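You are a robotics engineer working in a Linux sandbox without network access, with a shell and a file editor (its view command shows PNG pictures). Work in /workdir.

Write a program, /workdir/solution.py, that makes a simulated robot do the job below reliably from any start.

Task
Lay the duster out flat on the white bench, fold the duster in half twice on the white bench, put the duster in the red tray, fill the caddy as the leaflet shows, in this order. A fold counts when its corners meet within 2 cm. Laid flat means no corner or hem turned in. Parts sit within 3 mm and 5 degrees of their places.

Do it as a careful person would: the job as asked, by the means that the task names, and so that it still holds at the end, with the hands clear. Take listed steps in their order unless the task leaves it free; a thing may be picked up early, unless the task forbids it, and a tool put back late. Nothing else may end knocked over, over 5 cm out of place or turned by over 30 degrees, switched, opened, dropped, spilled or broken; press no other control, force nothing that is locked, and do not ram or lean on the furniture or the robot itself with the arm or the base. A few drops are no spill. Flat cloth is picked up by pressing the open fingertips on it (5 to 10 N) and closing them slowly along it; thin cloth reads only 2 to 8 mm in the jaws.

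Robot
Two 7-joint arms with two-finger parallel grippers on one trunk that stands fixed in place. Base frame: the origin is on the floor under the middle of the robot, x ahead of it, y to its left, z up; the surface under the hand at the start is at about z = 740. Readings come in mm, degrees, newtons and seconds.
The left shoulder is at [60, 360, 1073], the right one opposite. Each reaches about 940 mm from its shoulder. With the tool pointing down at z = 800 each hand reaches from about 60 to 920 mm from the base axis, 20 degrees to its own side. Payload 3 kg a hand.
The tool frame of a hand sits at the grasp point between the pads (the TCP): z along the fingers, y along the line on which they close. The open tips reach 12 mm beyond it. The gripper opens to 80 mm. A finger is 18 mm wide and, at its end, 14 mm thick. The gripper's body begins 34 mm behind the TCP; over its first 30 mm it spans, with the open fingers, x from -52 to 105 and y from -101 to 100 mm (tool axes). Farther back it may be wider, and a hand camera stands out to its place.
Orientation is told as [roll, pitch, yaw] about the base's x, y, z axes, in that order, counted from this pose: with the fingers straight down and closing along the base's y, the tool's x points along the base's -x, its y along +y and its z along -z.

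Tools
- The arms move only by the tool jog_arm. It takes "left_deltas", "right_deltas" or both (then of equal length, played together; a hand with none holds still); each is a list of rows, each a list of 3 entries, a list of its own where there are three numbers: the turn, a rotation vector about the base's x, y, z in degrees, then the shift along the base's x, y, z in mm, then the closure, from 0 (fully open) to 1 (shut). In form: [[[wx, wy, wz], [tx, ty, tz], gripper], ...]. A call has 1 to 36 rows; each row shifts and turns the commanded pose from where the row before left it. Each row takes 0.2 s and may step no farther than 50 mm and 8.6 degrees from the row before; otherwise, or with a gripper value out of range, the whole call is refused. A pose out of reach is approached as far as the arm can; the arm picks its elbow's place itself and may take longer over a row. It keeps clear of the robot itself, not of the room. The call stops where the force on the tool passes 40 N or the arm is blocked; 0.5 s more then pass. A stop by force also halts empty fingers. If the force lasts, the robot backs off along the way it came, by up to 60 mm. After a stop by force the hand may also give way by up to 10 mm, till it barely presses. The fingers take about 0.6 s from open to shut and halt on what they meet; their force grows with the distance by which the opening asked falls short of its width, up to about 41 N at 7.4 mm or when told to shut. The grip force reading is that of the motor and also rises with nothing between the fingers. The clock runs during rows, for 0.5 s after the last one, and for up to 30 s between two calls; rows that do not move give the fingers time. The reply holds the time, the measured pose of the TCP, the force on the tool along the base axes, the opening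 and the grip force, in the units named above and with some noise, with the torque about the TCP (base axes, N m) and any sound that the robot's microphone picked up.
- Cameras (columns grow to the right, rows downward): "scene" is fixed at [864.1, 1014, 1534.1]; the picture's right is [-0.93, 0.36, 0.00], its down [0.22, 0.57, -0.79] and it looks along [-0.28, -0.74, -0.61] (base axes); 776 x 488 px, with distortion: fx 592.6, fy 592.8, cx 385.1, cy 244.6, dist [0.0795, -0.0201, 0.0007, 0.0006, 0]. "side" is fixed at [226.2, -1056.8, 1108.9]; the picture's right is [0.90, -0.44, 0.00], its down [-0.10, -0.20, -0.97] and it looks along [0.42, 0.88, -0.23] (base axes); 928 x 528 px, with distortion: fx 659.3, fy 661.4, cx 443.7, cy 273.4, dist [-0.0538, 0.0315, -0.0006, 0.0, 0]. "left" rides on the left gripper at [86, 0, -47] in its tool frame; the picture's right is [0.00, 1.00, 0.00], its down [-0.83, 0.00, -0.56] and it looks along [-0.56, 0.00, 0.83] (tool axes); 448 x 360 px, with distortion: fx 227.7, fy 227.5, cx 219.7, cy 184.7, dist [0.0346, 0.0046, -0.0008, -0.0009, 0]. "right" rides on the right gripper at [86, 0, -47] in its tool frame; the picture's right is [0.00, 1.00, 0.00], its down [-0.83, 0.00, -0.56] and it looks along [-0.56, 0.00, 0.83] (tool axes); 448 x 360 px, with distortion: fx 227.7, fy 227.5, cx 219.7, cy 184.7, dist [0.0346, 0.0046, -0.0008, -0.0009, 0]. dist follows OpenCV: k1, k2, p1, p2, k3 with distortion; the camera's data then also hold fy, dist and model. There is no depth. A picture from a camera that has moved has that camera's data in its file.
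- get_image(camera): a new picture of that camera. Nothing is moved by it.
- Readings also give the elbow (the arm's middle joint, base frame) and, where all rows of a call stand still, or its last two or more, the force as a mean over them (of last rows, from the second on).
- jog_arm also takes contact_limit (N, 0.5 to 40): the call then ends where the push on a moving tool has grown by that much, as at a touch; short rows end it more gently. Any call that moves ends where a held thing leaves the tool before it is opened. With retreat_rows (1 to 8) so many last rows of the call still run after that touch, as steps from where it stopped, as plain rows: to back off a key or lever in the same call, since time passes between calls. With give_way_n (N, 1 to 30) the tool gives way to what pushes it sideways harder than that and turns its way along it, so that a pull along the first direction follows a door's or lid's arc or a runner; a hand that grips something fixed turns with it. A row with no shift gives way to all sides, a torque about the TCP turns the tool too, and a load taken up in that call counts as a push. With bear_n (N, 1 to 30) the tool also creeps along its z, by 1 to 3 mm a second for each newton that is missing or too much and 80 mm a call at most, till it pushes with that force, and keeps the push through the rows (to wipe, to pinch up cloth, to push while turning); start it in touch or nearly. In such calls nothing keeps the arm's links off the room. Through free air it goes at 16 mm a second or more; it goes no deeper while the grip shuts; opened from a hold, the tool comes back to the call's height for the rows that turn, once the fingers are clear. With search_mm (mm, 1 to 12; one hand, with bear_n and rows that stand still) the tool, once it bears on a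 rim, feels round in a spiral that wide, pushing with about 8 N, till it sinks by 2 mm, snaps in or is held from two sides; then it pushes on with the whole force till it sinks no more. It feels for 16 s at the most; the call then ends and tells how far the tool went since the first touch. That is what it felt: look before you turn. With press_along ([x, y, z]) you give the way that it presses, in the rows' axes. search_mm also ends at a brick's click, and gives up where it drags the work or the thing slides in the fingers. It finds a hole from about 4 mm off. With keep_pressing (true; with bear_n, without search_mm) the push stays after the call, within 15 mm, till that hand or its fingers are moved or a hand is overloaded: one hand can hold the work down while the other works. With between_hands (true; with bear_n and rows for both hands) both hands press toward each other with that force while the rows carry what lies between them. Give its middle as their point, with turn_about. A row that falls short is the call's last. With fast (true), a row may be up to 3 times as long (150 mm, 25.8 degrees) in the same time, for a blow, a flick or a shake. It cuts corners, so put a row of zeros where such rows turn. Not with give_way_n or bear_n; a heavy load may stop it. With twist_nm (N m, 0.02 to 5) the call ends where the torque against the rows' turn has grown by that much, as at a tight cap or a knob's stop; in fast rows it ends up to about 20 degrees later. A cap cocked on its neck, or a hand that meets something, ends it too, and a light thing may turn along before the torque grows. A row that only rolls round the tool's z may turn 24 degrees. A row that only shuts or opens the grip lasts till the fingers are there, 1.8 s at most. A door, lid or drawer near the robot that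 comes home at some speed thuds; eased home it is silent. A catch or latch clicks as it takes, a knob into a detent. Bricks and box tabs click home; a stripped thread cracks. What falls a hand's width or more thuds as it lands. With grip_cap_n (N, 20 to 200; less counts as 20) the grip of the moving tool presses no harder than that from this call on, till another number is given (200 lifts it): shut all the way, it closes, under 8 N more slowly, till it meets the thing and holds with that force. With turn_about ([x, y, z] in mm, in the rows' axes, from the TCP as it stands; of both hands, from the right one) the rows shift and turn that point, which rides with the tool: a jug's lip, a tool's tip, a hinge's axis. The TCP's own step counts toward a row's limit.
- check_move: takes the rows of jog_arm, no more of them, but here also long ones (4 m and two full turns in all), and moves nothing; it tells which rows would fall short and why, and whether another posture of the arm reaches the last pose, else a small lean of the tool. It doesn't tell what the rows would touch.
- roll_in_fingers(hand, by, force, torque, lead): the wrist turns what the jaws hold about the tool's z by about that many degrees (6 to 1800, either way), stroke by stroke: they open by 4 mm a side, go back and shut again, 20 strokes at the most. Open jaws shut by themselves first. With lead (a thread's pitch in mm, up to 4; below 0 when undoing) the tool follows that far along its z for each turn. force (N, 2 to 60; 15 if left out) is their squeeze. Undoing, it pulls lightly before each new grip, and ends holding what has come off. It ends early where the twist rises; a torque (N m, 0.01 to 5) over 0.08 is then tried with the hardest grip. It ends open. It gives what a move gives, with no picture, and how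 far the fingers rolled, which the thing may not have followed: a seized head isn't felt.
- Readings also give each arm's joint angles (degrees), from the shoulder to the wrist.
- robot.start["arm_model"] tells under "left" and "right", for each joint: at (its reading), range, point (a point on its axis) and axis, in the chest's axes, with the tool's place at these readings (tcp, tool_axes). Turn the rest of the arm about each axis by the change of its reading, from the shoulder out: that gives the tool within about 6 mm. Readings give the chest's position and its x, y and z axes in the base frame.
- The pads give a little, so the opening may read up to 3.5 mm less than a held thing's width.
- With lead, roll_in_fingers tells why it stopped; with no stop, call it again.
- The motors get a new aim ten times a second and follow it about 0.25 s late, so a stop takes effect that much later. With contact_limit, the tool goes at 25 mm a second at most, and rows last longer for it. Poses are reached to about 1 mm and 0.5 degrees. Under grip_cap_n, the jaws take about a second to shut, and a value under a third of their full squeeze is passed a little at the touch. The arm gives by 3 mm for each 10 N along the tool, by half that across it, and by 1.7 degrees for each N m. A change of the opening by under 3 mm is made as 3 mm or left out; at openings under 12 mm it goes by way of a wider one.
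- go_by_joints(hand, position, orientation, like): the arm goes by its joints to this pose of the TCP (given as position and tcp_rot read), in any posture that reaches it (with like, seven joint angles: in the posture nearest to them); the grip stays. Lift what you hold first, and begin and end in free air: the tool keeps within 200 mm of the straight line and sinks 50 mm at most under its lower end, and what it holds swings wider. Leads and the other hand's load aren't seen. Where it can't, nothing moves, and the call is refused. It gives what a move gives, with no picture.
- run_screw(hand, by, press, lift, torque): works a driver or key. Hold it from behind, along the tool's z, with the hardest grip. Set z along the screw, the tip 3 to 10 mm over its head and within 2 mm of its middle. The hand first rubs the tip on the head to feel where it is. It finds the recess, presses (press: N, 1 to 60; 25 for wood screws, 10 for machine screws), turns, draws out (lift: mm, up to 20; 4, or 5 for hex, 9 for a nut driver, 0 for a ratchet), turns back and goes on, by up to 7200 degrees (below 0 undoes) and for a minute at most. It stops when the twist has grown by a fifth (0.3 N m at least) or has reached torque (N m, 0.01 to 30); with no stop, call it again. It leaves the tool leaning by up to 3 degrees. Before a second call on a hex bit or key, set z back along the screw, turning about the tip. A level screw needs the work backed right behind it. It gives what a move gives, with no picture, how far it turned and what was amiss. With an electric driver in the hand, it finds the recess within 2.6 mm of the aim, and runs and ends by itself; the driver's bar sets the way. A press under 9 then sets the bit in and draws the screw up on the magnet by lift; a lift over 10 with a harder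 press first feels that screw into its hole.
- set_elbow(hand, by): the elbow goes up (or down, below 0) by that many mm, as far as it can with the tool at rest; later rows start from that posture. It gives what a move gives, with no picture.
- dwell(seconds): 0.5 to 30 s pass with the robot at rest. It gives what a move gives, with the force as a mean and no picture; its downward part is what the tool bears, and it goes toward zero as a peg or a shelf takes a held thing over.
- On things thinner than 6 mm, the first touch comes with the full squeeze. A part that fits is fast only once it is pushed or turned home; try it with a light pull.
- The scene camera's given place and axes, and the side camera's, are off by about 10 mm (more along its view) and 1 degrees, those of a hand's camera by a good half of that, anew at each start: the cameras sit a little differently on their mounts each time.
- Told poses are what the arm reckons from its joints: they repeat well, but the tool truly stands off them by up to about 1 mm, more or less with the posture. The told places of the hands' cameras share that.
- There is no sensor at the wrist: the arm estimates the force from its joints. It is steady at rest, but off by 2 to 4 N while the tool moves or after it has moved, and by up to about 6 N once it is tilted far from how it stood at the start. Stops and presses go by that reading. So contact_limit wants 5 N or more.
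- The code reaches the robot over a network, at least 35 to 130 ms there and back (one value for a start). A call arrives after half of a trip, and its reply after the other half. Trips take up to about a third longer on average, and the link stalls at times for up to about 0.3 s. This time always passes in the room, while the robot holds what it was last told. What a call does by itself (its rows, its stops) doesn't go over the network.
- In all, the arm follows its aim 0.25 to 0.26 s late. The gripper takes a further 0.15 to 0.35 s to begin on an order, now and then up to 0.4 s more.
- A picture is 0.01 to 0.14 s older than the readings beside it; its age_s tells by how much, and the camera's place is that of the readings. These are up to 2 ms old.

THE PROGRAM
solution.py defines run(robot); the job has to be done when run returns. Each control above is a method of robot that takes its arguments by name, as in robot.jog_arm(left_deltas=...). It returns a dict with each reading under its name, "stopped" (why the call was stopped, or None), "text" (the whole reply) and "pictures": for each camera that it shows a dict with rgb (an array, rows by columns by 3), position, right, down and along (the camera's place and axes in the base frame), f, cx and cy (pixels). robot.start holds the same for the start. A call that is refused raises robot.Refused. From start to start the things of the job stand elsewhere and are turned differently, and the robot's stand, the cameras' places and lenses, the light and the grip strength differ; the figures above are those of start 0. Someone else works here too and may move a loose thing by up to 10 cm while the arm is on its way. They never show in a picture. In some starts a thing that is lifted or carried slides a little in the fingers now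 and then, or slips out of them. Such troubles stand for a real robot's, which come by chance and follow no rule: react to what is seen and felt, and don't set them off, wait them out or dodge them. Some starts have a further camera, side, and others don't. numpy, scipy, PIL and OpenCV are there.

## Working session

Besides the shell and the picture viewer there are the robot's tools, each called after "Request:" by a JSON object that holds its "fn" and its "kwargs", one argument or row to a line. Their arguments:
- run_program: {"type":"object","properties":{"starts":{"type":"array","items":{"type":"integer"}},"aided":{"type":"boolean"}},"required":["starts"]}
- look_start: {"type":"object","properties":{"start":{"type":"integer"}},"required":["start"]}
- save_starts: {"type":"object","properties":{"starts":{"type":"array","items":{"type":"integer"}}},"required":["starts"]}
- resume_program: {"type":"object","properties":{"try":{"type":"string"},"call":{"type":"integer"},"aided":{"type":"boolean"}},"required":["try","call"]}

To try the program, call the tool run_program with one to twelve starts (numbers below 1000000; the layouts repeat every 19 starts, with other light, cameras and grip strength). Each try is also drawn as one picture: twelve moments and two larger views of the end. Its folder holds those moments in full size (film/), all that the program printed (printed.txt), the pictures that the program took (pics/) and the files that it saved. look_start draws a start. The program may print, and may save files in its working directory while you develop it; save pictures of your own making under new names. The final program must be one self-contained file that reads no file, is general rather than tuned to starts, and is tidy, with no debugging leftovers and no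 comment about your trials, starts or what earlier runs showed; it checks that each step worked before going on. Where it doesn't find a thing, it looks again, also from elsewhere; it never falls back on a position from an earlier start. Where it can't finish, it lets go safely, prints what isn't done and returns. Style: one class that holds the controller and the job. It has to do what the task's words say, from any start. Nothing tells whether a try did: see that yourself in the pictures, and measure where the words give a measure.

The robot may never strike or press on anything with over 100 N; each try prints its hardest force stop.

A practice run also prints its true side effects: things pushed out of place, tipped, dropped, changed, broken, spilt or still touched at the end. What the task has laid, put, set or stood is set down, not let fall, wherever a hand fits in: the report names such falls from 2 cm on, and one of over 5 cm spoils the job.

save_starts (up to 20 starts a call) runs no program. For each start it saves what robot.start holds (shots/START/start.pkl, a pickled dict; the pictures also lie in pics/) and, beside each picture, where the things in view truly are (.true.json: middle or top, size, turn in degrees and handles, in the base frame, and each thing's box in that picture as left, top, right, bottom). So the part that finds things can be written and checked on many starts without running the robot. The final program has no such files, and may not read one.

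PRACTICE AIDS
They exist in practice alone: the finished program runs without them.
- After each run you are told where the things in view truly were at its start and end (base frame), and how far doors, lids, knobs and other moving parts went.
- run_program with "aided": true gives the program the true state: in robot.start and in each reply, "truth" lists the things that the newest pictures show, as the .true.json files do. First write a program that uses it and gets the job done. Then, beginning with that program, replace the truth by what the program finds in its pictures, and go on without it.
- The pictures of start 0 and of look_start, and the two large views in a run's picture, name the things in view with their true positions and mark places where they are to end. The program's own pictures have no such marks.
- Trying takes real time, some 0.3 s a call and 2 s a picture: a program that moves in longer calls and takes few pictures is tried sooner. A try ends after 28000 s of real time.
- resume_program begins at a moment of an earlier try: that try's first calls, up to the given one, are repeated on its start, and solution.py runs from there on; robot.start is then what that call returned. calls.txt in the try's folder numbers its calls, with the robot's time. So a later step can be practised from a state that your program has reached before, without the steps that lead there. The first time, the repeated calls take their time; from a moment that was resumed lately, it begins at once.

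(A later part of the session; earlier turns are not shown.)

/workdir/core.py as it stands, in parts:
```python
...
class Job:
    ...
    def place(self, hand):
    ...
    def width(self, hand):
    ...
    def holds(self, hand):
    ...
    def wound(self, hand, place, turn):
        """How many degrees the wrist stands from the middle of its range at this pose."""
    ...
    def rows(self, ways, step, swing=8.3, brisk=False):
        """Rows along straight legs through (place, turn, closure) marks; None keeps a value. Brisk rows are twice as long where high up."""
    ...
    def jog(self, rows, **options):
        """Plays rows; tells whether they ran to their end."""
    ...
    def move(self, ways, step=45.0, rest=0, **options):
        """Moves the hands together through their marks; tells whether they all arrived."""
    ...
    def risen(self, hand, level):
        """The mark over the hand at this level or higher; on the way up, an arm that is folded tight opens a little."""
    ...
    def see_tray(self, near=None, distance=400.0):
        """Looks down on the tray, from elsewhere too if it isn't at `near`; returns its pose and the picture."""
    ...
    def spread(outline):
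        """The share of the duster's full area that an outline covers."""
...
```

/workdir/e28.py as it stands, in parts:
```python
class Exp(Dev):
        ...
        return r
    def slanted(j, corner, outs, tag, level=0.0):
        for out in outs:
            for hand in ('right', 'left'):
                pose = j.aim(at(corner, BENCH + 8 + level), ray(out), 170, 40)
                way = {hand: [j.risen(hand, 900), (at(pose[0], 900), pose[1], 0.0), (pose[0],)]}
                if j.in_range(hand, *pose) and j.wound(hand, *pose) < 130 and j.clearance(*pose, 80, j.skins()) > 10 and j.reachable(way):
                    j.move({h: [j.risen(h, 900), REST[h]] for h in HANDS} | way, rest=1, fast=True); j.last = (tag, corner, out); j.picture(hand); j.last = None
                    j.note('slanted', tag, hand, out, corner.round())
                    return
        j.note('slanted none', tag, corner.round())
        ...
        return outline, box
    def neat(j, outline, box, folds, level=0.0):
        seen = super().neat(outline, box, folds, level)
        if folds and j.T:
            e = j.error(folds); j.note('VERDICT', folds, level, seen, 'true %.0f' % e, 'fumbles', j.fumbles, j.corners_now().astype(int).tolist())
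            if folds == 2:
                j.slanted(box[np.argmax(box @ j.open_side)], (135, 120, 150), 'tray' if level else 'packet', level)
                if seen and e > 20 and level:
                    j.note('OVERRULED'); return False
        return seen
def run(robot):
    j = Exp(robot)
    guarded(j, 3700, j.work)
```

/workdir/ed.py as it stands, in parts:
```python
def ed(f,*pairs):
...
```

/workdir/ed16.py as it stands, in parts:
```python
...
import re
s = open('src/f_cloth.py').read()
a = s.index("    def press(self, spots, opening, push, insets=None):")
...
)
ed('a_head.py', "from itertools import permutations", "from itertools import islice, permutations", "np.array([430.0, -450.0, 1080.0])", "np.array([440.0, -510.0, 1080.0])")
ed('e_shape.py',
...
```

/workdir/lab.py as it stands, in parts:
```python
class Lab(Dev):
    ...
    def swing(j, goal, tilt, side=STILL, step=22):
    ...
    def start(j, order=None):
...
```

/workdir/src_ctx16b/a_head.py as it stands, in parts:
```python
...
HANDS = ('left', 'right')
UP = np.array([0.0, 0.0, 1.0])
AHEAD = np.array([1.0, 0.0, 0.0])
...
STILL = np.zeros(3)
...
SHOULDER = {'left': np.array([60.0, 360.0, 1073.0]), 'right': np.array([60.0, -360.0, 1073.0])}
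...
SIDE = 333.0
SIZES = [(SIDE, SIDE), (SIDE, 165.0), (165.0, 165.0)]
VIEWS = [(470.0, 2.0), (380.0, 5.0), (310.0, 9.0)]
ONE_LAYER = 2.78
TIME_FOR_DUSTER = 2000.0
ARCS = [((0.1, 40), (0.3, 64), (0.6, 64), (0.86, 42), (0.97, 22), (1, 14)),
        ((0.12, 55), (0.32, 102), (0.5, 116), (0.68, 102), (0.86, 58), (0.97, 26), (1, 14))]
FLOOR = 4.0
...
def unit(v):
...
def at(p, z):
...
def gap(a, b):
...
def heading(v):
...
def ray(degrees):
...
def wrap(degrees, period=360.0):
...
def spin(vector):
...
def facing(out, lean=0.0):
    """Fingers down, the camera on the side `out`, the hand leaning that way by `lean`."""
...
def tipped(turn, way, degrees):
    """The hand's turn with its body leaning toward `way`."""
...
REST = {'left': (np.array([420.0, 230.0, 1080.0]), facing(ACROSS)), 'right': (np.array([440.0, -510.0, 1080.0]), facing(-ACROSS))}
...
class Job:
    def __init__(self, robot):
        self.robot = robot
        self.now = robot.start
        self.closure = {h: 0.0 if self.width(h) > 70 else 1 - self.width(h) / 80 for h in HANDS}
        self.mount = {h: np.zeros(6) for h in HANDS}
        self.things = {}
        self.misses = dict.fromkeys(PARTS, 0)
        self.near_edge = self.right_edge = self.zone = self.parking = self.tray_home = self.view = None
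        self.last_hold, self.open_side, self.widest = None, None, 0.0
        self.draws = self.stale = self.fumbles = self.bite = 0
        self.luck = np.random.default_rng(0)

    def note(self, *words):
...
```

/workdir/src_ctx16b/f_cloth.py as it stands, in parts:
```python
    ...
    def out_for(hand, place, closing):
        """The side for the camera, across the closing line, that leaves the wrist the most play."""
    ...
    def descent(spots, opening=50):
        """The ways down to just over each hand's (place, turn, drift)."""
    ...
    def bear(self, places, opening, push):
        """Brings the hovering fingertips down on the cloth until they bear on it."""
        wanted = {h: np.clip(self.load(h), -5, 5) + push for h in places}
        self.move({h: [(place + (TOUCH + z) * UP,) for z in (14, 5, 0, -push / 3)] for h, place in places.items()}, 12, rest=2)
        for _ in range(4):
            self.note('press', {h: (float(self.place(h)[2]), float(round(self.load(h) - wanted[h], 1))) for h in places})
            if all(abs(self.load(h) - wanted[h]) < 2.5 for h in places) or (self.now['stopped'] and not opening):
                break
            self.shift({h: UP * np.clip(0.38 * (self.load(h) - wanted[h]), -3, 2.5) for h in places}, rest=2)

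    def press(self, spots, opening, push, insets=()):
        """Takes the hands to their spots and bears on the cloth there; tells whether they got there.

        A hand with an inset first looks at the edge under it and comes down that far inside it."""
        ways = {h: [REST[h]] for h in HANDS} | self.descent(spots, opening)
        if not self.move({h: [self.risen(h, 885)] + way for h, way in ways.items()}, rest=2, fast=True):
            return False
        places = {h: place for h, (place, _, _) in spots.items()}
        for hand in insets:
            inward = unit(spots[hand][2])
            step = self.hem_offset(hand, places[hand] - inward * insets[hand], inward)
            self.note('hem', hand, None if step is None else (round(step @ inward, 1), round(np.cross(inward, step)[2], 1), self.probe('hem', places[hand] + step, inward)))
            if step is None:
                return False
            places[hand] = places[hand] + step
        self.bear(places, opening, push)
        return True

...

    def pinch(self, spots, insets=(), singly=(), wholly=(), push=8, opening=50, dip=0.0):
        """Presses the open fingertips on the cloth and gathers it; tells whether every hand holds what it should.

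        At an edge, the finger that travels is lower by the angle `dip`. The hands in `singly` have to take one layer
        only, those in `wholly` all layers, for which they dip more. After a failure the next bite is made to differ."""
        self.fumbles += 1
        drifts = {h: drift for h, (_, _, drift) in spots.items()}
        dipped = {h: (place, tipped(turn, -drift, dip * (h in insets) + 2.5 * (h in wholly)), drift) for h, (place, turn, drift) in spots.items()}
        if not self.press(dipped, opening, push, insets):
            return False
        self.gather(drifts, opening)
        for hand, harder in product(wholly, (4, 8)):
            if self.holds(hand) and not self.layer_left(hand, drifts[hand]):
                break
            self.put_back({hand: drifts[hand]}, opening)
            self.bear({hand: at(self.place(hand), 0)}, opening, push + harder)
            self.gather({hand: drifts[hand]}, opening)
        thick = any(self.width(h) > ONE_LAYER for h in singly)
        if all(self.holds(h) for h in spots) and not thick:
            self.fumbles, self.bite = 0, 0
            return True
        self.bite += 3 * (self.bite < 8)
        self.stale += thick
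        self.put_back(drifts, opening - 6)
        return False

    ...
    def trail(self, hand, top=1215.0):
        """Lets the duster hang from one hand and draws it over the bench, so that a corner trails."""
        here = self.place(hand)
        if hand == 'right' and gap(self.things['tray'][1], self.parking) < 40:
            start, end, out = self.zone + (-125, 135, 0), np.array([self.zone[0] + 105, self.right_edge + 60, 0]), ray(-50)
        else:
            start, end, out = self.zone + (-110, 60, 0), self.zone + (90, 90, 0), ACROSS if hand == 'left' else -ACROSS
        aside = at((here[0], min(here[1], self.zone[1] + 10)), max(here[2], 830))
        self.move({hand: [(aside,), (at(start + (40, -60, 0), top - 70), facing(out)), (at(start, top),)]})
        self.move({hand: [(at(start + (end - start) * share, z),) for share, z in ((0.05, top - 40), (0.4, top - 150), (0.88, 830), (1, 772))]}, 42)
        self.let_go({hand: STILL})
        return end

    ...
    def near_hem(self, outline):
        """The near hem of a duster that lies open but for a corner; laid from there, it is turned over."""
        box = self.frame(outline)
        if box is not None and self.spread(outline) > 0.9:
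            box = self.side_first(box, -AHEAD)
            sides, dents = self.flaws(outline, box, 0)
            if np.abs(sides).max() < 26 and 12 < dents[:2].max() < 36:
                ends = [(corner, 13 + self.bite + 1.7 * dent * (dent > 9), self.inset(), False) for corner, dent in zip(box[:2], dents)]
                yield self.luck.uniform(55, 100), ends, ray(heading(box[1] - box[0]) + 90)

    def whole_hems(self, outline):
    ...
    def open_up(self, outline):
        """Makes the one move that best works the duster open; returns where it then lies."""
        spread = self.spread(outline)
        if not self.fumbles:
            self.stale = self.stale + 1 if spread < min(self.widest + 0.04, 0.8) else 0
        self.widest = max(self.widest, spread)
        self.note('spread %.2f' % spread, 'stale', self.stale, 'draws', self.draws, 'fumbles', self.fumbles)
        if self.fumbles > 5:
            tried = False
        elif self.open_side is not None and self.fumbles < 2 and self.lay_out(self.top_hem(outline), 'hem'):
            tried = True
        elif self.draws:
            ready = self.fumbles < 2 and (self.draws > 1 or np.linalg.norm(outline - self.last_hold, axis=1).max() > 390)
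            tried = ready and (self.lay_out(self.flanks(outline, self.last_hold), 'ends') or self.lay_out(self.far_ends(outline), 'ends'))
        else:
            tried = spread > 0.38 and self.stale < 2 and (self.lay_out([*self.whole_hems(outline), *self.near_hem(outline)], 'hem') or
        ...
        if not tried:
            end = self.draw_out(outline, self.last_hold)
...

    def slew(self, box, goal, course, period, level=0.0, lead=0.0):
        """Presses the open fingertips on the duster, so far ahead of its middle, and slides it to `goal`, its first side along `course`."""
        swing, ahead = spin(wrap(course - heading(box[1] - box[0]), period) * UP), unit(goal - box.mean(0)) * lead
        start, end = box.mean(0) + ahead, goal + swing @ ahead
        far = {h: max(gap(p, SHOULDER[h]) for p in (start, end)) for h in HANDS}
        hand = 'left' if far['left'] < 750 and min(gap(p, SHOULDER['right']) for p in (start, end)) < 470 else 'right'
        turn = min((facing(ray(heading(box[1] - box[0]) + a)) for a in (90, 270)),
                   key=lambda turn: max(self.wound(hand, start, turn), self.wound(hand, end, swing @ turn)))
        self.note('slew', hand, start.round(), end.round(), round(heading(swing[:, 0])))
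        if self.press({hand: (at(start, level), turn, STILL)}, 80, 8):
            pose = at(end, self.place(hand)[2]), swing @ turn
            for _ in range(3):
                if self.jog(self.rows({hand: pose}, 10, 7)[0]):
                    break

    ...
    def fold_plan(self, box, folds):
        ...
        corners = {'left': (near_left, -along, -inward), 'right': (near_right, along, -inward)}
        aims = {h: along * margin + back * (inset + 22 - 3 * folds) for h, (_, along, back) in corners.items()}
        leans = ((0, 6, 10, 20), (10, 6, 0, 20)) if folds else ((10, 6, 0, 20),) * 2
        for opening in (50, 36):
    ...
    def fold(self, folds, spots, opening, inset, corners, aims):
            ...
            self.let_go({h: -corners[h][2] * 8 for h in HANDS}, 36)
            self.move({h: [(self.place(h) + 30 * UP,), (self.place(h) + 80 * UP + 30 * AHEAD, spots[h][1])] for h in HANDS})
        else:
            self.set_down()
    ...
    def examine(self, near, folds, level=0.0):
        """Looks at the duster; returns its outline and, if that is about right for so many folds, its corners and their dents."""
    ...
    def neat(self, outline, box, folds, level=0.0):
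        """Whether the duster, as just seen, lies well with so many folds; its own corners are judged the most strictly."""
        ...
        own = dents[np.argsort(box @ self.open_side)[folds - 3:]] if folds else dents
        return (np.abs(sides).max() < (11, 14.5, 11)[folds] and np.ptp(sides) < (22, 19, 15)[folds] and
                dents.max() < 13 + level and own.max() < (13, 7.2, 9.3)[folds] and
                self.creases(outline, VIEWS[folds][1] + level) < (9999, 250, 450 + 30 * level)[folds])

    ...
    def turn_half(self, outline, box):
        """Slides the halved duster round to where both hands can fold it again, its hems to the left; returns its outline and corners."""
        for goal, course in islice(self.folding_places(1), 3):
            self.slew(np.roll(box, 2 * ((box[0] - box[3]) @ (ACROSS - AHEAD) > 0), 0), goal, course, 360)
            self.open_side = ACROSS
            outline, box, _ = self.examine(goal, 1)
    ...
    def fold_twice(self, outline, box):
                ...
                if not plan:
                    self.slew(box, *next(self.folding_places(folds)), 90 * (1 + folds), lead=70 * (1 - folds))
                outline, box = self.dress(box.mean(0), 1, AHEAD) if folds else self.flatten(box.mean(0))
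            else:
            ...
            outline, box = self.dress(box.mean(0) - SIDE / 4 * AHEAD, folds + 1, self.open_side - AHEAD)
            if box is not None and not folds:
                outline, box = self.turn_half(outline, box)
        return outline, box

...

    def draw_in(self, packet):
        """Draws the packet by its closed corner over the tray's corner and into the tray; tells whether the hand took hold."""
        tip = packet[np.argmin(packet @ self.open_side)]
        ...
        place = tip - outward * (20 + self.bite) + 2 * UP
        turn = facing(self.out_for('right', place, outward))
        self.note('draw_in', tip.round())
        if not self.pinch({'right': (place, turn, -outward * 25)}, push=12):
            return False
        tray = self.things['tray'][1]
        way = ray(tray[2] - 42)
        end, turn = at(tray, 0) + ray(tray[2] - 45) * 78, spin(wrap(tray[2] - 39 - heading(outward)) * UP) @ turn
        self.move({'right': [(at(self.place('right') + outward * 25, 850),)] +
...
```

```bash
cd /workdir && cp -r src src_ctx17a && cat > ed17.py <<'E'
from ed import ed
ed('f_cloth.py',
"""        ways = {h: [REST[h]] for h in HANDS} | self.descent(spots, opening)
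        if not self.move({h: [self.risen(h, 885)] + way for h, way in ways.items()}, rest=2, fast=True):
""",
"""        if not self.move({h: [self.risen(h, 885)] + way for h, way in self.descent(spots, opening).items()}, rest=2, fast=True):
""",
"""    def pinch(self, spots, insets=(), singly=(), wholly=(), push=8, opening=50, dip=0.0):
""",
"""    def pinch(self, spots, insets=(), singly=(), wholly=(), push=8, opening=50, dip=0.0, least=0.0):
""",
"""        if all(self.holds(h) for h in spots) and not thick:
""",
"""        if all(self.holds(h) and self.width(h) > least for h in spots) and not thick:
""",
"""            start, end, out = self.zone + (-125, 135, 0), np.array([self.zone[0] + 105, self.right_edge + 60, 0]), ray(-50)
""",
"""            start, out = self.zone + (-125, 135, 0), ray(-50)
            end = np.array([min(self.zone[0] + 105, 660), max(self.right_edge + 60, self.zone[1] - 340), 0])
""",
"""        if box is not None and self.spread(outline) > 0.9:
""",
"""        if box is not None and self.spread(outline) > 0.84:
""",
"""            if np.abs(sides).max() < 26 and 12 < dents[:2].max() < 36:
""",
"""            if np.abs(sides).max() < 42 and max(sides[1::2].min() < -18, 12 < dents[:2].max()) and dents[:2].max() < 36 and sides[0] > -26:
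""",
"""                yield self.luck.uniform(55, 100), ends, ray(heading(box[1] - box[0]) + 90)
""",
"""                yield self.luck.uniform(55, 100) + 30 * (sides.min() < -18), ends, ray(heading(box[1] - box[0]) + 90)
""",
"""        if self.fumbles > 5:
""",
"""        if self.fumbles > (5 if self.open_side is None else 2):
""",
"""    def slew(self, box, goal, course, period, level=0.0, lead=0.0):
""",
"""    def slew(self, box, goal, course, period, lead=0.0):
""",
"""        far = {h: max(gap(p, SHOULDER[h]) for p in (start, end)) for h in HANDS}
        hand = 'left' if far['left'] < 750 and min(gap(p, SHOULDER['right']) for p in (start, end)) < 470 else 'right'
        turn = min((facing(ray(heading(box[1] - box[0]) + a)) for a in (90, 270)),
                   key=lambda turn: max(self.wound(hand, start, turn), self.wound(hand, end, swing @ turn)))
        self.note('slew', hand, start.round(), end.round(), round(heading(swing[:, 0])))
        if self.press({hand: (at(start, level), turn, STILL)}, 80, 8):
            pose = at(end, self.place(hand)[2]), swing @ turn
            for _ in range(3):
                if self.jog(self.rows({hand: pose}, 10, 7)[0]):
""",
"""        turn = min((facing(ray(heading(box[1] - box[0]) + a)) for a in (90, 270)),
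                   key=lambda turn: max(self.wound('right', start, turn), self.wound('right', end, swing @ turn)))
        self.note('slew', 'right', start.round(), end.round(), round(heading(swing[:, 0])))
        if self.press({'right': (start, turn, STILL)}, 80, 8):
            pose = at(end, self.place('right')[2]), swing @ turn
            for _ in range(3):
                if self.jog(self.rows({'right': pose}, 10, 7)[0]):
""",
"""back * (inset + 22 - 3 * folds) for h""",
"""back * (inset + 22 - 3 * folds - self.overlap) for h""",
"""((0, 6, 10, 20), (10, 6, 0, 20)) if folds""",
"""((0, 6, 10, 20), (15, 10, 6, 0, 20)) if folds""",
"""            self.move({h: [(self.place(h) + 30 * UP,), (self.place(h) + 80 * UP + 30 * AHEAD, spots[h][1])] for h in HANDS})
""",
"""            self.move({h: [(self.place(h) + unit(drift) * 16 + 28 * UP, tipped(turn, drift, 8)), (self.place(h) + 80 * UP + 5 * AHEAD, turn)]
                       for h, (_, turn, drift) in spots.items()})
""",
"""        return (np.abs(sides).max() < (11, 14.5, 11)[folds] and np.ptp(sides) < (22, 19, 15)[folds] and
                dents.max() < 13 + level and own.max() < (13, 7.2, 9.3)[folds] and
""",
"""        return (np.abs(sides).max() < (15.5, 14.5, 11)[folds] and np.ptp(sides) < (24, 19, 15)[folds] and (folds != 1 or sides[1::2].max() < 6) and
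                dents.max() < 13 + level and own.max() < (13, 7.2, 9.3 + 0.6 * level)[folds] and
""",
"""goal, course, 360)
""",
"""goal, course, 360, 15)
""",
"""90 * (1 + folds), lead=70 * (1 - folds))
""",
"""90 * (1 + folds), (70, 15)[folds])
""",
"""            if box is not None and not folds:
                outline, box = self.turn_half(outline, box)
""",
"""            excess = self.spread(outline) * SIDE - SIZES[1][1]
            if not folds and 3 < excess < 12:
                self.overlap = 0.0 if self.overlap else min(2 * excess, 12)
                self.note('overlap', round(excess, 1), self.overlap)
            if box is not None and not folds:
                outline, box = self.turn_half(outline, box)
""",
"""    def draw_in(self, packet):
""",
"""    def draw_in(self, packet, least):
""",
"""        turn = facing(self.out_for('right', place, outward))
        self.note('draw_in', tip.round())
        if not self.pinch({'right': (place, turn, -outward * 25)}, push=12):
""",
"""        turn = tipped(facing(self.out_for('right', place, outward)), outward, 3)
        self.note('draw_in', tip.round())
        if not self.pinch({'right': (place, turn, -outward * 25)}, push=12, least=least):
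""",
"""        way = ray(tray[2] - 42)
""",
"""        way = ray(tray[2] - 39)
""",
"""spin(wrap(tray[2] - 39 - heading""",
"""spin(wrap(tray[2] - 36 - heading""",
"""        for _ in range(4):
            packet = self.examine(start, 2)[1]
            if packet is None or self.draw_in(packet):
                break
        for nudges in range(3):
            tray = self.see_tray()[0]
            outline, packet, _ = self.examine(tray, 2, FLOOR)
            reach = np.abs((outline - at(tray, 0)) @ spin(tray[2] * UP)).max()
            self.note('in tray', round(reach))
            if packet is None or reach > 160:
                return False
            if reach < 114 or nudges == 2:
                return reach < 123 and self.neat(outline, packet, 2, FLOOR)
            self.slew(packet, at(tray, 0), tray[2], 90, FLOOR)
""",
"""        for least in (ALL_LAYERS, ALL_LAYERS, 0.0, 0.0):
            packet = self.examine(start, 2)[1]
            if packet is None or self.draw_in(packet, least):
                break
        tray = self.see_tray()[0]
        outline, packet, _ = self.examine(tray, 2, FLOOR)
        reach = np.abs((outline - at(tray, 0)) @ spin(tray[2] * UP)).max()
        self.note('in tray', round(reach))
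        return packet is not None and reach < 126 and self.neat(outline, packet, 2, FLOOR)
""")
ed('a_head.py', "ONE_LAYER = 2.78\n", "ONE_LAYER = 2.78\nALL_LAYERS = 3.15\n",
"self.last_hold, self.open_side, self.widest = None, None, 0.0\n", "self.last_hold, self.open_side, self.widest, self.overlap = None, None, 0.0, 0.0\n")
E
python3 ed17.py && grep -n "max(sides\[1::2\].min" src/f_cloth.py; cat ed.py; cat t18.py | head -60
```

```text
208:            if np.abs(sides).max() < 42 and max(sides[1::2].min() < -18, 12 < dents[:2].max()) and dents[:2].max() < 36 and sides[0] > -26:
def ed(f,*pairs):
    f='/workdir/src/'+f if not f.startswith('/') else f
    s=open(f).read()
    for a,b in zip(pairs[::2],pairs[1::2]):
        assert s.count(a)==1,(s.count(a),a)
        s=s.replace(a,b)
    open(f,'w').write(s)
import pickle, sys, numpy as np, traceback, os
exec(open('solution.py').read())
from truth import truth
class Fake:
    Refused = ValueError
    def __init__(s, st): s.start = dict(st); s.now = dict(st); s.now['stopped']=None; s.now['text']=''; s.w = 4.5; s.rows = 0; s.calls = 0
    def check_move(s, **k): return {'text': 'ok'}
    def get_image(s, **k): return {}
    def jog_arm(s, **k):
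        n = dict(s.now); s.calls += 1
        for h in HANDS:
            for w, t, g in k.get(h + '_deltas', []):
                f = 3 if k.get('fast') else 1; s.rows += 1 / len([1 for x in HANDS if x + '_deltas' in k])
                assert np.linalg.norm(t) <= 50.01 * f and np.linalg.norm(w) <= 8.61 * f and 0 <= g <= 1, (w, t, g)
                n[h+'_position'] = (np.array(n[h+'_position']) + t).tolist()
                R = spin(w) @ Rotation.from_euler('xyz', n[h+'_tcp_rot'], degrees=True).as_matrix()
                n[h+'_tcp_rot'] = Rotation.from_matrix(R).as_euler('xyz', degrees=True).tolist()
                n[h+'_grip_width'] = max(s.w, 80 * (1 - g))
        s.now = n; return n
def rect(c, w, h, sh=0): return evenly(np.array([[c[0]+w/2, c[1]-h/2+sh], [c[0]+w/2, c[1]+h/2+sh], [c[0]-w/2, c[1]+h/2-sh], [c[0]-w/2, c[1]-h/2-sh]]), 2.0)
for i in range(19):
    F = Fake(pickle.load(open('shots/%d/start.pkl' % i, 'rb'))); j = Exp(F); logs = []
    j.note = lambda *a: logs.append(a) if a else None
    j.T.update(truth(i)); B = j.T['white bench_top']['top']; j.near_edge, j.right_edge = B[0] - 340, B[1] - 590
    j.things['tray'] = TRAY, np.array([B[0] - 150, B[1] - 325, 0]); j.things['caddy'] = CADDY, j.true('caddy')
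    for k in PARTS:
        if j.true(k) is not None: j.things[k] = UPRIGHT[k], j.true(k)
    j.picture = lambda h: None; j.close_up = lambda *a: np.zeros((0, 2)); j.creases = lambda *a: 0; j.error = lambda f: 5; j.hem_offset = lambda *a: AHEAD; j.layer_left = lambda *a: i % 2 == 0; j.corner_near = lambda h, p, *a: p; j.see_tray = lambda *a: (j.things['tray'][1], None)
    def take(name, side, lean): F.w = PARTS[name]['neck']; j.jaws({'left': 0}); return True
    j.take = take; j.see_parts = lambda *a: logs.append(('LOOK',))
    def slide(g): j.things['tray'] = TRAY, np.array(g, float)
    j.slide_tray = slide
    j.plan_bench(); j.clear_zone(None); F.w = 4.5; slide(j.parking); z = j.zone
    spot = np.array([z[0] + 160, j.parking[1], 0]); start = spot + (150 + SIDE / 4) * (ACROSS - AHEAD)
    seq = [rect(z, 333, 333, 6), rect(z, 333, 333), rect(z - 83 * AHEAD, 166, 333), rect(z - 83 * AHEAD, 166, 333), rect(z + 83 * ACROSS, 333, 166)] + [rect(z + (-83, 83, 0), 166, 166)] * 2 + [rect(start, 166, 166), rect(spot, 166, 166)]
    j.see_duster = lambda *a: seq.pop(0)
    try:
        ok = j.stow(j.fold_duster(z)); slide(j.parking); F.w = 2.0; j.open_up(rect(z - 83 * AHEAD, 166, 333))
    except Exception: traceback.print_exc(); ok = None
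    print(i, z.round(), ok, [(a[1], a[2][:2].tolist()) for a in logs if a[0] == 'ASIDE'], [(a[0], a[1], a[3], a[5], a[6]) if a[0] == 'FOLDING' else a[:4] if a[0] == 'DO' and i < 2 else a[0] for a in logs if a[0] in ('DO', 'FOLDING', 'square_up', 'draw_out', 'LOOK', 'NOFOLD', 'slanted none', 'SHORT')], round(F.rows), F.calls)
```

```bash
cd /workdir && cat src/g_caddy.py
```

```text
    # ---------------------------------------------------------------- filling the caddy

    def pocket(self, name):
        caddy = self.things['caddy'][1]
        return np.r_[posed(at(POCKETS[name], 0), caddy)[:2], caddy[2]]

    def see_parts(self, loose, heap=None):
        """Looks over the caddy and the parts afresh; returns those that aren't in their pockets."""
        views = [self.look(left=station)[0] for station in self.part_stations()]
        caddy = self.hunt_caddy(views)
        views += [self.look(left=station)[0] for station in self.caddy_stations(caddy)]
        self.fit_caddy(views, caddy)
        seated = {name: self.likeness(views[-3:], SEATED[name]['marks'], self.pocket(name)[None])[0] for name in PARTS}
        self.note('seated', {n: (n not in loose, round(float(s), 2)) for n, s in seated.items()})
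        loose = [name for name in PARTS if seated[name] < (0.42 if name in loose and self.misses[name] else 1 if name in loose else 0.12)]
        for name in set(PARTS) - set(loose):
            self.things[name] = SEATED[name], self.pocket(name)
        self.find_parts(views, loose, heap)
        return loose

    def room(self, place, turn, opening, points):
        """The worth of a pose of the left hand: its clearance, less a little for a wound wrist."""
        if not self.in_range('left', place, turn):
            return -10.0
        return min(self.clearance(place, turn, opening, points, 3), 14) - max(0, self.wound('left', place, turn) - 80) / 12

    def free_spot(self, name):
        """The roomiest place for a part on the bench, well to the left of where the duster is worked on."""
        spots = np.array([(self.near_edge + x, y, 0) for x in range(70, 281, 30) for y in np.arange(self.zone[1] + 320, self.right_edge + BENCH_WIDTH - 70, 30)])
        spots = spots[[330 < gap(spot, SHOULDER['left']) < 680 for spot in spots]]
        room = cKDTree(self.skins(name)[:, :2]).query(spots[:, :2])[0]
        return spots[np.argmax(np.minimum(room, 130) - np.linalg.norm(spots[:, :2] - self.things[name][1][:2], axis=1) / 50)]

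    def grips(self, name, goal):
        """Ways to take a part and set it down at `goal`, the roomiest first: the hand's side at each, and its lean."""
        part, pose = self.things[name]
        points, height = self.skins(name), BENCH + part['hold']
        takes = range(0, 360, 15) if part['round'] else pose[2] + np.array([90, 270])
        puts = range(0, 360, 15) if part['round'] else goal[2] + np.array([90, 270])
        found = []
        for lean in (0, 10, -10, 20, -20, 28, -28):
            taking = {a: self.room(at(pose, height), facing(ray(a), lean), part['neck'] + 22, points) for a in takes}
            putting = {a: self.room(at(goal, height + FLOOR), facing(ray(a), lean), part['neck'] + 9, points) for a in puts}
            found += [(min(taking[a], putting[b]) + (taking[a] + putting[b]) / 8 - abs(lean) / 10 - abs(wrap(a - b)) / 120, a, b, lean)
                      for a in takes for b in puts if min(taking[a], putting[b]) > 1]
        return sorted(found, reverse=True)

    def fallen_grips(self, name):
        """Ways to lift a fallen part and stand it on a free spot or, failing that, to lay it there turned to suit the hand."""
        part, pose = self.things[name]
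        points, head = self.skins(name), spin(pose[2] * UP) @ part['turn'] @ UP
        opening = np.ptp(posed(part['hull'], pose) @ np.cross(UP, head)) + 22
        spot, found = self.free_spot(name), []
        for reach, lean, side in product((part['height'] - 14, part['height'] * 0.6), (50, 40, 20, 0, -20, -40), (1, -1)):
            place = posed(part['origin'], pose) + head * reach
            place, turn = at(place, max(place[2], BENCH + 17)), facing(head * side, lean * side)
            taking, stands = self.room(place, turn, opening, points), lean >= 40
            for bearing in range(0, 360, 30) if stands else [225 - heading(head)]:
                put = at(spot, BENCH + reach) if stands else at(spot, place[2])
                put_turn = spin(bearing * UP) @ spin(90 * stands * np.cross(head, UP)) @ turn
                least = min(taking, self.room(put, put_turn, opening, points)) if taking > 1 else 0
                if least > 1:
                    found.append((min(least, 8) + 6 * stands + reach / 40 - abs(wrap(bearing)) / 100, place, turn, put, put_turn, opening))
        return sorted(found, key=lambda grip: -grip[0])

    def stand_up(self, grips):
        """Lifts a fallen part by the first of these grips that the arm can make, and sets it down again."""
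        for _, place, turn, put, put_turn, opening in grips[:12] + grips[12::6]:
            down = [(at(place, 960), turn, 1 - opening / 80), (place + 40 * UP,)]
            over = [(at(place, 960),), (at(put, 960), put_turn), (put + 18 * UP,)]
            if self.reachable({'left': down + [(place,)] + over}):
                break
        else:
            return
        self.note('stand_up', place.round(), turn[:, 2].round(2), put.round(), put_turn[:, 2].round(2))
        if self.move({'left': [self.risen('left', 960)] + down}) and self.move({'left': (place,)}, 6, contact_limit=8):
            self.jaws({'left': 0})
            self.note('gripped', self.width('left'))
            if self.holds('left') and not self.move({'left': over}, 25) and self.holds('left'):
                self.move({'left': [self.risen('left', 960), down[0][:2], (place + 18 * UP,)]}, 25)
            if self.holds('left'):
                self.shift({'left': -32 * UP}, step=3, contact_limit=6)
        self.jaws({'left': opening})
        self.move({'left': self.risen('left', 960)}, 20)
        self.move({'left': REST['left']})

    def headroom(self, name, start, end):
        """How high a part's foot has to be to pass over what stands between two places."""
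        points = self.skins(name, 'leaflet')
        path = np.linspace(start[:2], end[:2], 40)
        near = cKDTree(path).query(points[:, :2])[0] < PARTS[name]['girth'] / 2 + 22
        return points[near, 2].max(initial=BENCH) + 18

    def take(self, name, side, lean):
        """Looks at a part from just over it and grips it; tells whether that worked."""
        part, pose = self.things[name]
        height, opening = BENCH + part['hold'], part['neck'] + 22
        self.move({'left': [self.risen('left', 900), (at(pose, 910), facing(ray(side), lean), 0.0)]})
        self.move({'left': (at(pose, max(height + 62, 885)),)}, rest=1)
        views = [self.picture('left')]
        rough, score = self.search(views, part, pose - 12, pose + 12, 3)
        fine, agreement = self.settle(views, part, pose if gap(rough, pose) < 5 else rough, (8, 5, 3))
        self.note('take', name, side, lean, round(score, 2), (fine - pose).round(1), agreement.round(2), self.probe(name, fine))
        if score < 0.12:
            return False
        side += 0 if part['round'] else wrap(fine[2] - pose[2], 180)
        self.things[name] = part, fine
        if not (self.move({'left': (at(fine, height + 30), facing(ray(side), lean), 1 - opening / 80)}, 20) and
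                self.move({'left': (at(fine, height),)}, 6, contact_limit=8)):
            return False
        self.jaws({'left': 0})
        self.note('gripped', self.width('left'), self.now['left_wrist_force'])
        return abs(self.width('left') - part['neck']) < 6

    def seat(self, name, side, lean):
        """Lowers the held part into its pocket, feeling for the opening if it meets the rim; tells whether it went in."""
        floor = BENCH + PARTS[name]['hold'] + FLOOR
        depth = RIM - FLOOR
        if not self.move({'left': (at(self.pocket(name), floor + depth + 6), facing(ray(side), lean))}, 12, contact_limit=8, rest=2) and not self.holds('left'):
            return False
        bias = float(np.clip(self.now['left_wrist_force'][2], -5, 5))
        if not self.move({'left': (at(self.pocket(name), floor + depth - 10),)}, 2.5, contact_limit=5) and self.holds('left'):
            self.jog({'left': [[[0, 0, 0], [0, 0, 0], 1.0]] * 3}, bear_n=9 + bias, search_mm=5, press_along=[0, 0, -1])
            self.note('searched', (self.place('left') - at(self.pocket(name), floor)).round(1), self.now['text'][:200])
        if self.holds('left') and self.place('left')[2] < floor + depth - 6:
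            self.move({'left': (at(self.place('left'), floor - 4),)}, 3, contact_limit=6)
        self.note('seat', name, (self.place('left') - at(self.pocket(name), floor)).round(1), self.now['left_wrist_force'], self.width('left'))
        return self.holds('left') and self.place('left')[2] < floor + 13

    def release(self, name):
        self.jaws({'left': PARTS[name]['neck'] + 9})
        self.move({'left': [(self.place('left') + 25 * UP,), self.risen('left', 900)]}, 20)

    def next_part(self, loose):
        """The part to take next, with its grips: the first of the leaflet's present row that leaves the hand room."""
        choices = []
        for name in loose:
            grips = [] if name not in self.things else self.grips(name, self.pocket(name)) if self.things[name][0]['upright'] else self.fallen_grips(name)
            if grips:
                choices.append((min(grips[0][0], 9) - 20 * (POCKETS[name][1] < 0) - 3 * self.misses[name], name, grips))
                if choices[-1][0] in (9, -11):
                    break
        return max(choices, key=lambda choice: choice[0], default=(0, None, []))[1:]

    def fetch(self, name, grips, goal):
        """Takes a part by the first of these grips that the arm can make and holds it over `goal`; returns that grip, or None."""
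        pose, hold = self.things[name][1], PARTS[name]['hold']
        level = max(self.headroom(name, pose, goal) + hold, BENCH + hold + RIM + 30, 885)
        for _, take, put, lean in grips[:60:5]:
            if self.reachable({'left': [(at(pose, 910), facing(ray(take), lean)), (at(pose, BENCH + hold),), (at(pose, level),),
                                        (at(goal, level), facing(ray(put), lean)), (at(goal, BENCH + hold),)]}):
                break
        else:
            return None
        if not self.take(name, take, lean):
            self.jaws({'left': min(80, max(self.width('left'), PARTS[name]['neck'] + 22))})
            self.move({'left': self.risen('left', 900)}, 20)
            return None
        if self.move({'left': [self.risen('left', level), (at(goal, level), facing(ray(put), lean))]}, 30, rest=1):
            return take, put, lean
        self.stand(name, self.things[name][1], take, lean)
        return None

    def stand(self, name, spot, side, lean):
        """Sets the held part down on the bench and lets it go."""
        hold = PARTS[name]['hold']
        if self.holds('left'):
            level = max(self.headroom(name, self.place('left'), spot) + hold, BENCH + hold + RIM + 30)
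            self.move({'left': [self.risen('left', level), (at(spot, level), facing(ray(side), lean)), (at(spot, BENCH + hold + 16),)]}, 30)
            self.move({'left': (at(spot, BENCH + hold - 3),)}, 3, contact_limit=6)
        self.release(name)

    def set_aside(self, name):
        """Moves a part to a free spot; tells whether that worked."""
        spot = self.free_spot(name)
        grip = self.fetch(name, self.grips(name, spot), spot)
        self.note('ASIDE', name, spot.round(), grip)
        if grip is None:
            return False
        self.stand(name, spot, *grip[1:])
        self.things[name] = UPRIGHT[name], spot
        return True

    def clear_zone(self, heap):
        """Sets aside the parts that stand where the duster and the hands need room."""
        for _ in range(10):
            edges = {name: posed(thing['skin'], pose)[:, 1].min() for name, (thing, pose) in self.things.items() if name in PARTS}
            close = sorted((name for name in edges if edges[name] < self.zone[1] + 280), key=lambda name: edges[name] + 100 * self.misses[name])
            if not close:
                return
            if not self.things[close[0]][0]['upright']:
                self.stand_up(self.fallen_grips(close[0]))
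            elif self.set_aside(close[0]):
                continue
            self.misses[close[0]] += 1
            self.see_parts(list(PARTS), heap)

    def put_in(self, name, grips):
        """Moves one part from the bench into its pocket; tells whether that worked."""
        grip = self.fetch(name, grips, self.pocket(name))
        if grip is None:
            return False
        (take, put, lean), caddy = grip, self.things['caddy'][1]
        fine, agreement = self.settle([self.picture('left')], CADDY, caddy, (6, 3, 2))
        self.note('caddy', put, (fine - caddy).round(1), agreement.round(2), self.probe('caddy', fine), self.probe('pocket', name, fine))
        if agreement[0] > 0.4:
            self.things['caddy'] = CADDY, fine
            if self.seat(name, put + fine[2] - caddy[2], lean):
                self.release(name)
                self.things[name] = SEATED[name], self.pocket(name)
                return True
        self.stand(name, self.things[name][1], take, lean)
        return False

    def fill_caddy(self):
        """Sets the parts in their pockets in the leaflet's order, looking everything over after a mishap and at the end."""
        self.move({'right': [self.risen('right', 950), REST['right']]})
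        loose, fresh = list(PARTS), False
        while True:
            self.unwind('left')
            if not (fresh and loose):
                loose = self.see_parts(loose)
            if not loose:
                return
            hopeful = [name for name in loose if self.misses[name] < 7]
            if not hopeful:
                raise GiveUp('not in the caddy: ' + ', '.join(loose))
            name, grips = self.next_part(hopeful)
            upright = name is not None and self.things[name][0]['upright']
            fresh = upright and self.put_in(name, grips)
            if name is not None and not upright:
                self.stand_up(grips)
            self.note('PUT', name, upright, fresh, grips[0][0] if grips else None)
            for tried in [name] if name else hopeful:
                self.misses[tried] += 0.5 if fresh else 1 if name else 2
            if fresh:
                loose.remove(name)
```

```bash
cd /workdir && python3 - <<'E'
from ed import ed
ed('f_cloth.py',"""np.abs(sides).max() < 42 and max(sides[1::2].min() < -18, 12 < dents[:2].max()) and dents[:2].max() < 36 and sides[0] > -26:""",
"""np.abs(sides).max() < 42 and sides[0] > -26 and 12 < dents[:2].max() < 36:""")
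s=open('e28.py').read()
a=s.index("    def slanted("); b=s.index("    def neat(")
s=s[:a]+s[b:]
a=s.index("            if folds == 2:\n"); b=s.index("        return seen")
s=s[:a]+s[b:]
s=s.replace('3700','2880')
s=s.replace("def run(robot)","""    def draw_in(j, packet, least):
        r = super().draw_in(packet, least)
        j.note('DRAWN', r)
        return r
def run(robot)""")
open('e29.py','w').write(s)
E
cat e29.py; ./mk.sh e29.py && python3 t18.py 2>&1 | cut -c1-260
```

```text
class Exp(Dev):
    def corners_now(j):
        return np.array(j.T['duster']['own_corners'], float)
    def error(j, folds):
        c = j.corners_now()[:, :2]; d = np.linalg.norm(c[:, None] - c, axis=2)
        return d.max() if folds == 2 else (d + 999 * np.eye(4)).min(1).max()
    def laid(j, kind, start):
        if kind in ('pinched', 'placed') and j.T:
            j.last = kind
            j.picture('right')
            j.last = None
            j.note('STAGE', kind, j.corners_now().astype(int).tolist(), [j.place(h).round().astype(int).tolist() for h in HANDS], [j.width(h) for h in HANDS])
    def layer_left(j, *a):
        j.last = 'layer'
        r = super().layer_left(*a)
        j.last = None
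        if j.T: j.note('LAYER', r, j.corners_now().astype(int).tolist(), j.place('left').round().tolist())
        return r
    def neat(j, outline, box, folds, level=0.0):
        seen = super().neat(outline, box, folds, level)
        if folds and j.T:
            e = j.error(folds); j.note('VERDICT', folds, level, seen, 'true %.0f' % e, 'fumbles', j.fumbles, j.corners_now().astype(int).tolist())
        return seen
    def draw_in(j, packet, least):
        r = super().draw_in(packet, least)
        j.note('DRAWN', r)
        return r
def run(robot):
    j = Exp(robot)
    guarded(j, 2880, j.work)
0 [ 520. -210.    0.] True [] ['square_up', ('FOLDING', 0, 5.199999999999999, 50, 'lean 10'), ('FOLDING', 1, 11.0, 50, 'lean 0'), ('DO', 'hem', 77, [([354.0, -44.0], 13, 7), ([354.0, -376.0], 13, 7)])] 650 112
1 [ 543. -228.    0.] True [] ['square_up', ('FOLDING', 0, 5.199999999999999, 50, 'lean 6'), ('FOLDING', 1, 11.0, 50, 'lean 0'), ('DO', 'hem', 77, [([377.0, -61.0], 13, 7), ([377.0, -394.0], 13, 7)])] 585 94
2 [ 520. -266.    0.] True [] ['square_up', ('FOLDING', 0, 5.199999999999999, 50, 'lean 10'), ('FOLDING', 1, 11.0, 50, 'lean 0'), 'DO'] 659 112
3 [ 543. -260.    0.] True [('loupe', [428.0, 60.0])] ['square_up', ('FOLDING', 0, 5.199999999999999, 50, 'lean 10'), ('FOLDING', 1, 11.0, 50, 'lean 6'), 'DO'] 618 100
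4 [ 520. -210.    0.] True [] ['square_up', ('FOLDING', 0, 5.199999999999999, 50, 'lean 10'), ('FOLDING', 1, 11.0, 50, 'lean 0'), 'DO'] 650 112
5 [ 593. -174.    0.] True [('loupe', [688.0, 446.0])] ['square_up', ('FOLDING', 0, 5.199999999999999, 50, 'lean 6'), ('FOLDING', 1, 11.0, 50, 'lean 6'), 'DO'] 623 100
6 [ 543. -220.    0.] True [] ['square_up', ('FOLDING', 0, 5.199999999999999, 50, 'lean 10'), ('FOLDING', 1, 11.0, 50, 'lean 0'), 'DO'] 655 112
7 [ 520. -241.    0.] True [] ['square_up', ('FOLDING', 0, 5.199999999999999, 50, 'lean 10'), ('FOLDING', 1, 11.0, 50, 'lean 0'), 'DO'] 588 94
8 [ 593. -174.    0.] True [('tube', [478.0, 146.0])] ['square_up', ('FOLDING', 0, 5.199999999999999, 50, 'lean 10'), ('FOLDING', 1, 11.0, 50, 'lean 6'), 'DO'] 681 118
9 [ 489. -254.    0.] True [] ['square_up', ('FOLDING', 0, 5.199999999999999, 50, 'lean 10'), ('FOLDING', 1, 11.0, 50, 'lean 0'), 'DO'] 586 94
10 [ 593. -174.    0.] True [('bottle', [658.0, 446.0]), ('brush', [538.0, 206.0]), ('pot', [598.0, 146.0])] ['square_up', ('FOLDING', 0, 5.199999999999999, 50, 'lean 6'), ('FOLDING', 1, 11.0, 50, 'lean 6'), 'DO'] 754 130
11 [ 543. -238.    0.] True [] ['square_up', ('FOLDING', 0, 5.199999999999999, 50, 'lean 10'), ('FOLDING', 1, 11.0, 50, 'lean 0'), 'DO'] 579 94
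12 [ 543. -210.    0.] True [] ['square_up', ('FOLDING', 0, 5.199999999999999, 50, 'lean 10'), ('FOLDING', 1, 11.0, 50, 'lean 0'), 'DO'] 651 112
13 [ 543. -224.    0.] True [] ['square_up', ('FOLDING', 0, 5.199999999999999, 50, 'lean 10'), ('FOLDING', 1, 11.0, 50, 'lean 0'), 'DO'] 580 94
14 [ 543. -210.    0.] True [] ['square_up', ('FOLDING', 0, 5.199999999999999, 50, 'lean 10'), ('FOLDING', 1, 11.0, 50, 'lean 0'), 'DO'] 651 112
15 [ 543. -220.    0.] True [] ['square_up', ('FOLDING', 0, 5.199999999999999, 50, 'lean 10'), ('FOLDING', 1, 11.0, 50, 'lean 0'), 'DO'] 586 94
16 [ 543. -220.    0.] True [] ['square_up', ('FOLDING', 0, 5.199999999999999, 50, 'lean 10'), ('FOLDING', 1, 11.0, 50, 'lean 0'), 'DO'] 655 112
17 [ 489. -301.    0.] True [] ['square_up', ('FOLDING', 0, 5.199999999999999, 50, 'lean 10'), ('FOLDING', 1, 11.0, 50, 'lean 0'), 'DO'] 581 94
18 [ 593. -174.    0.] True [('pot', [478.0, 446.0])] ['square_up', ('FOLDING', 0, 5.199999999999999, 50, 'lean 10'), ('FOLDING', 1, 11.0, 50, 'lean 6'), 'DO'] 694 118
```

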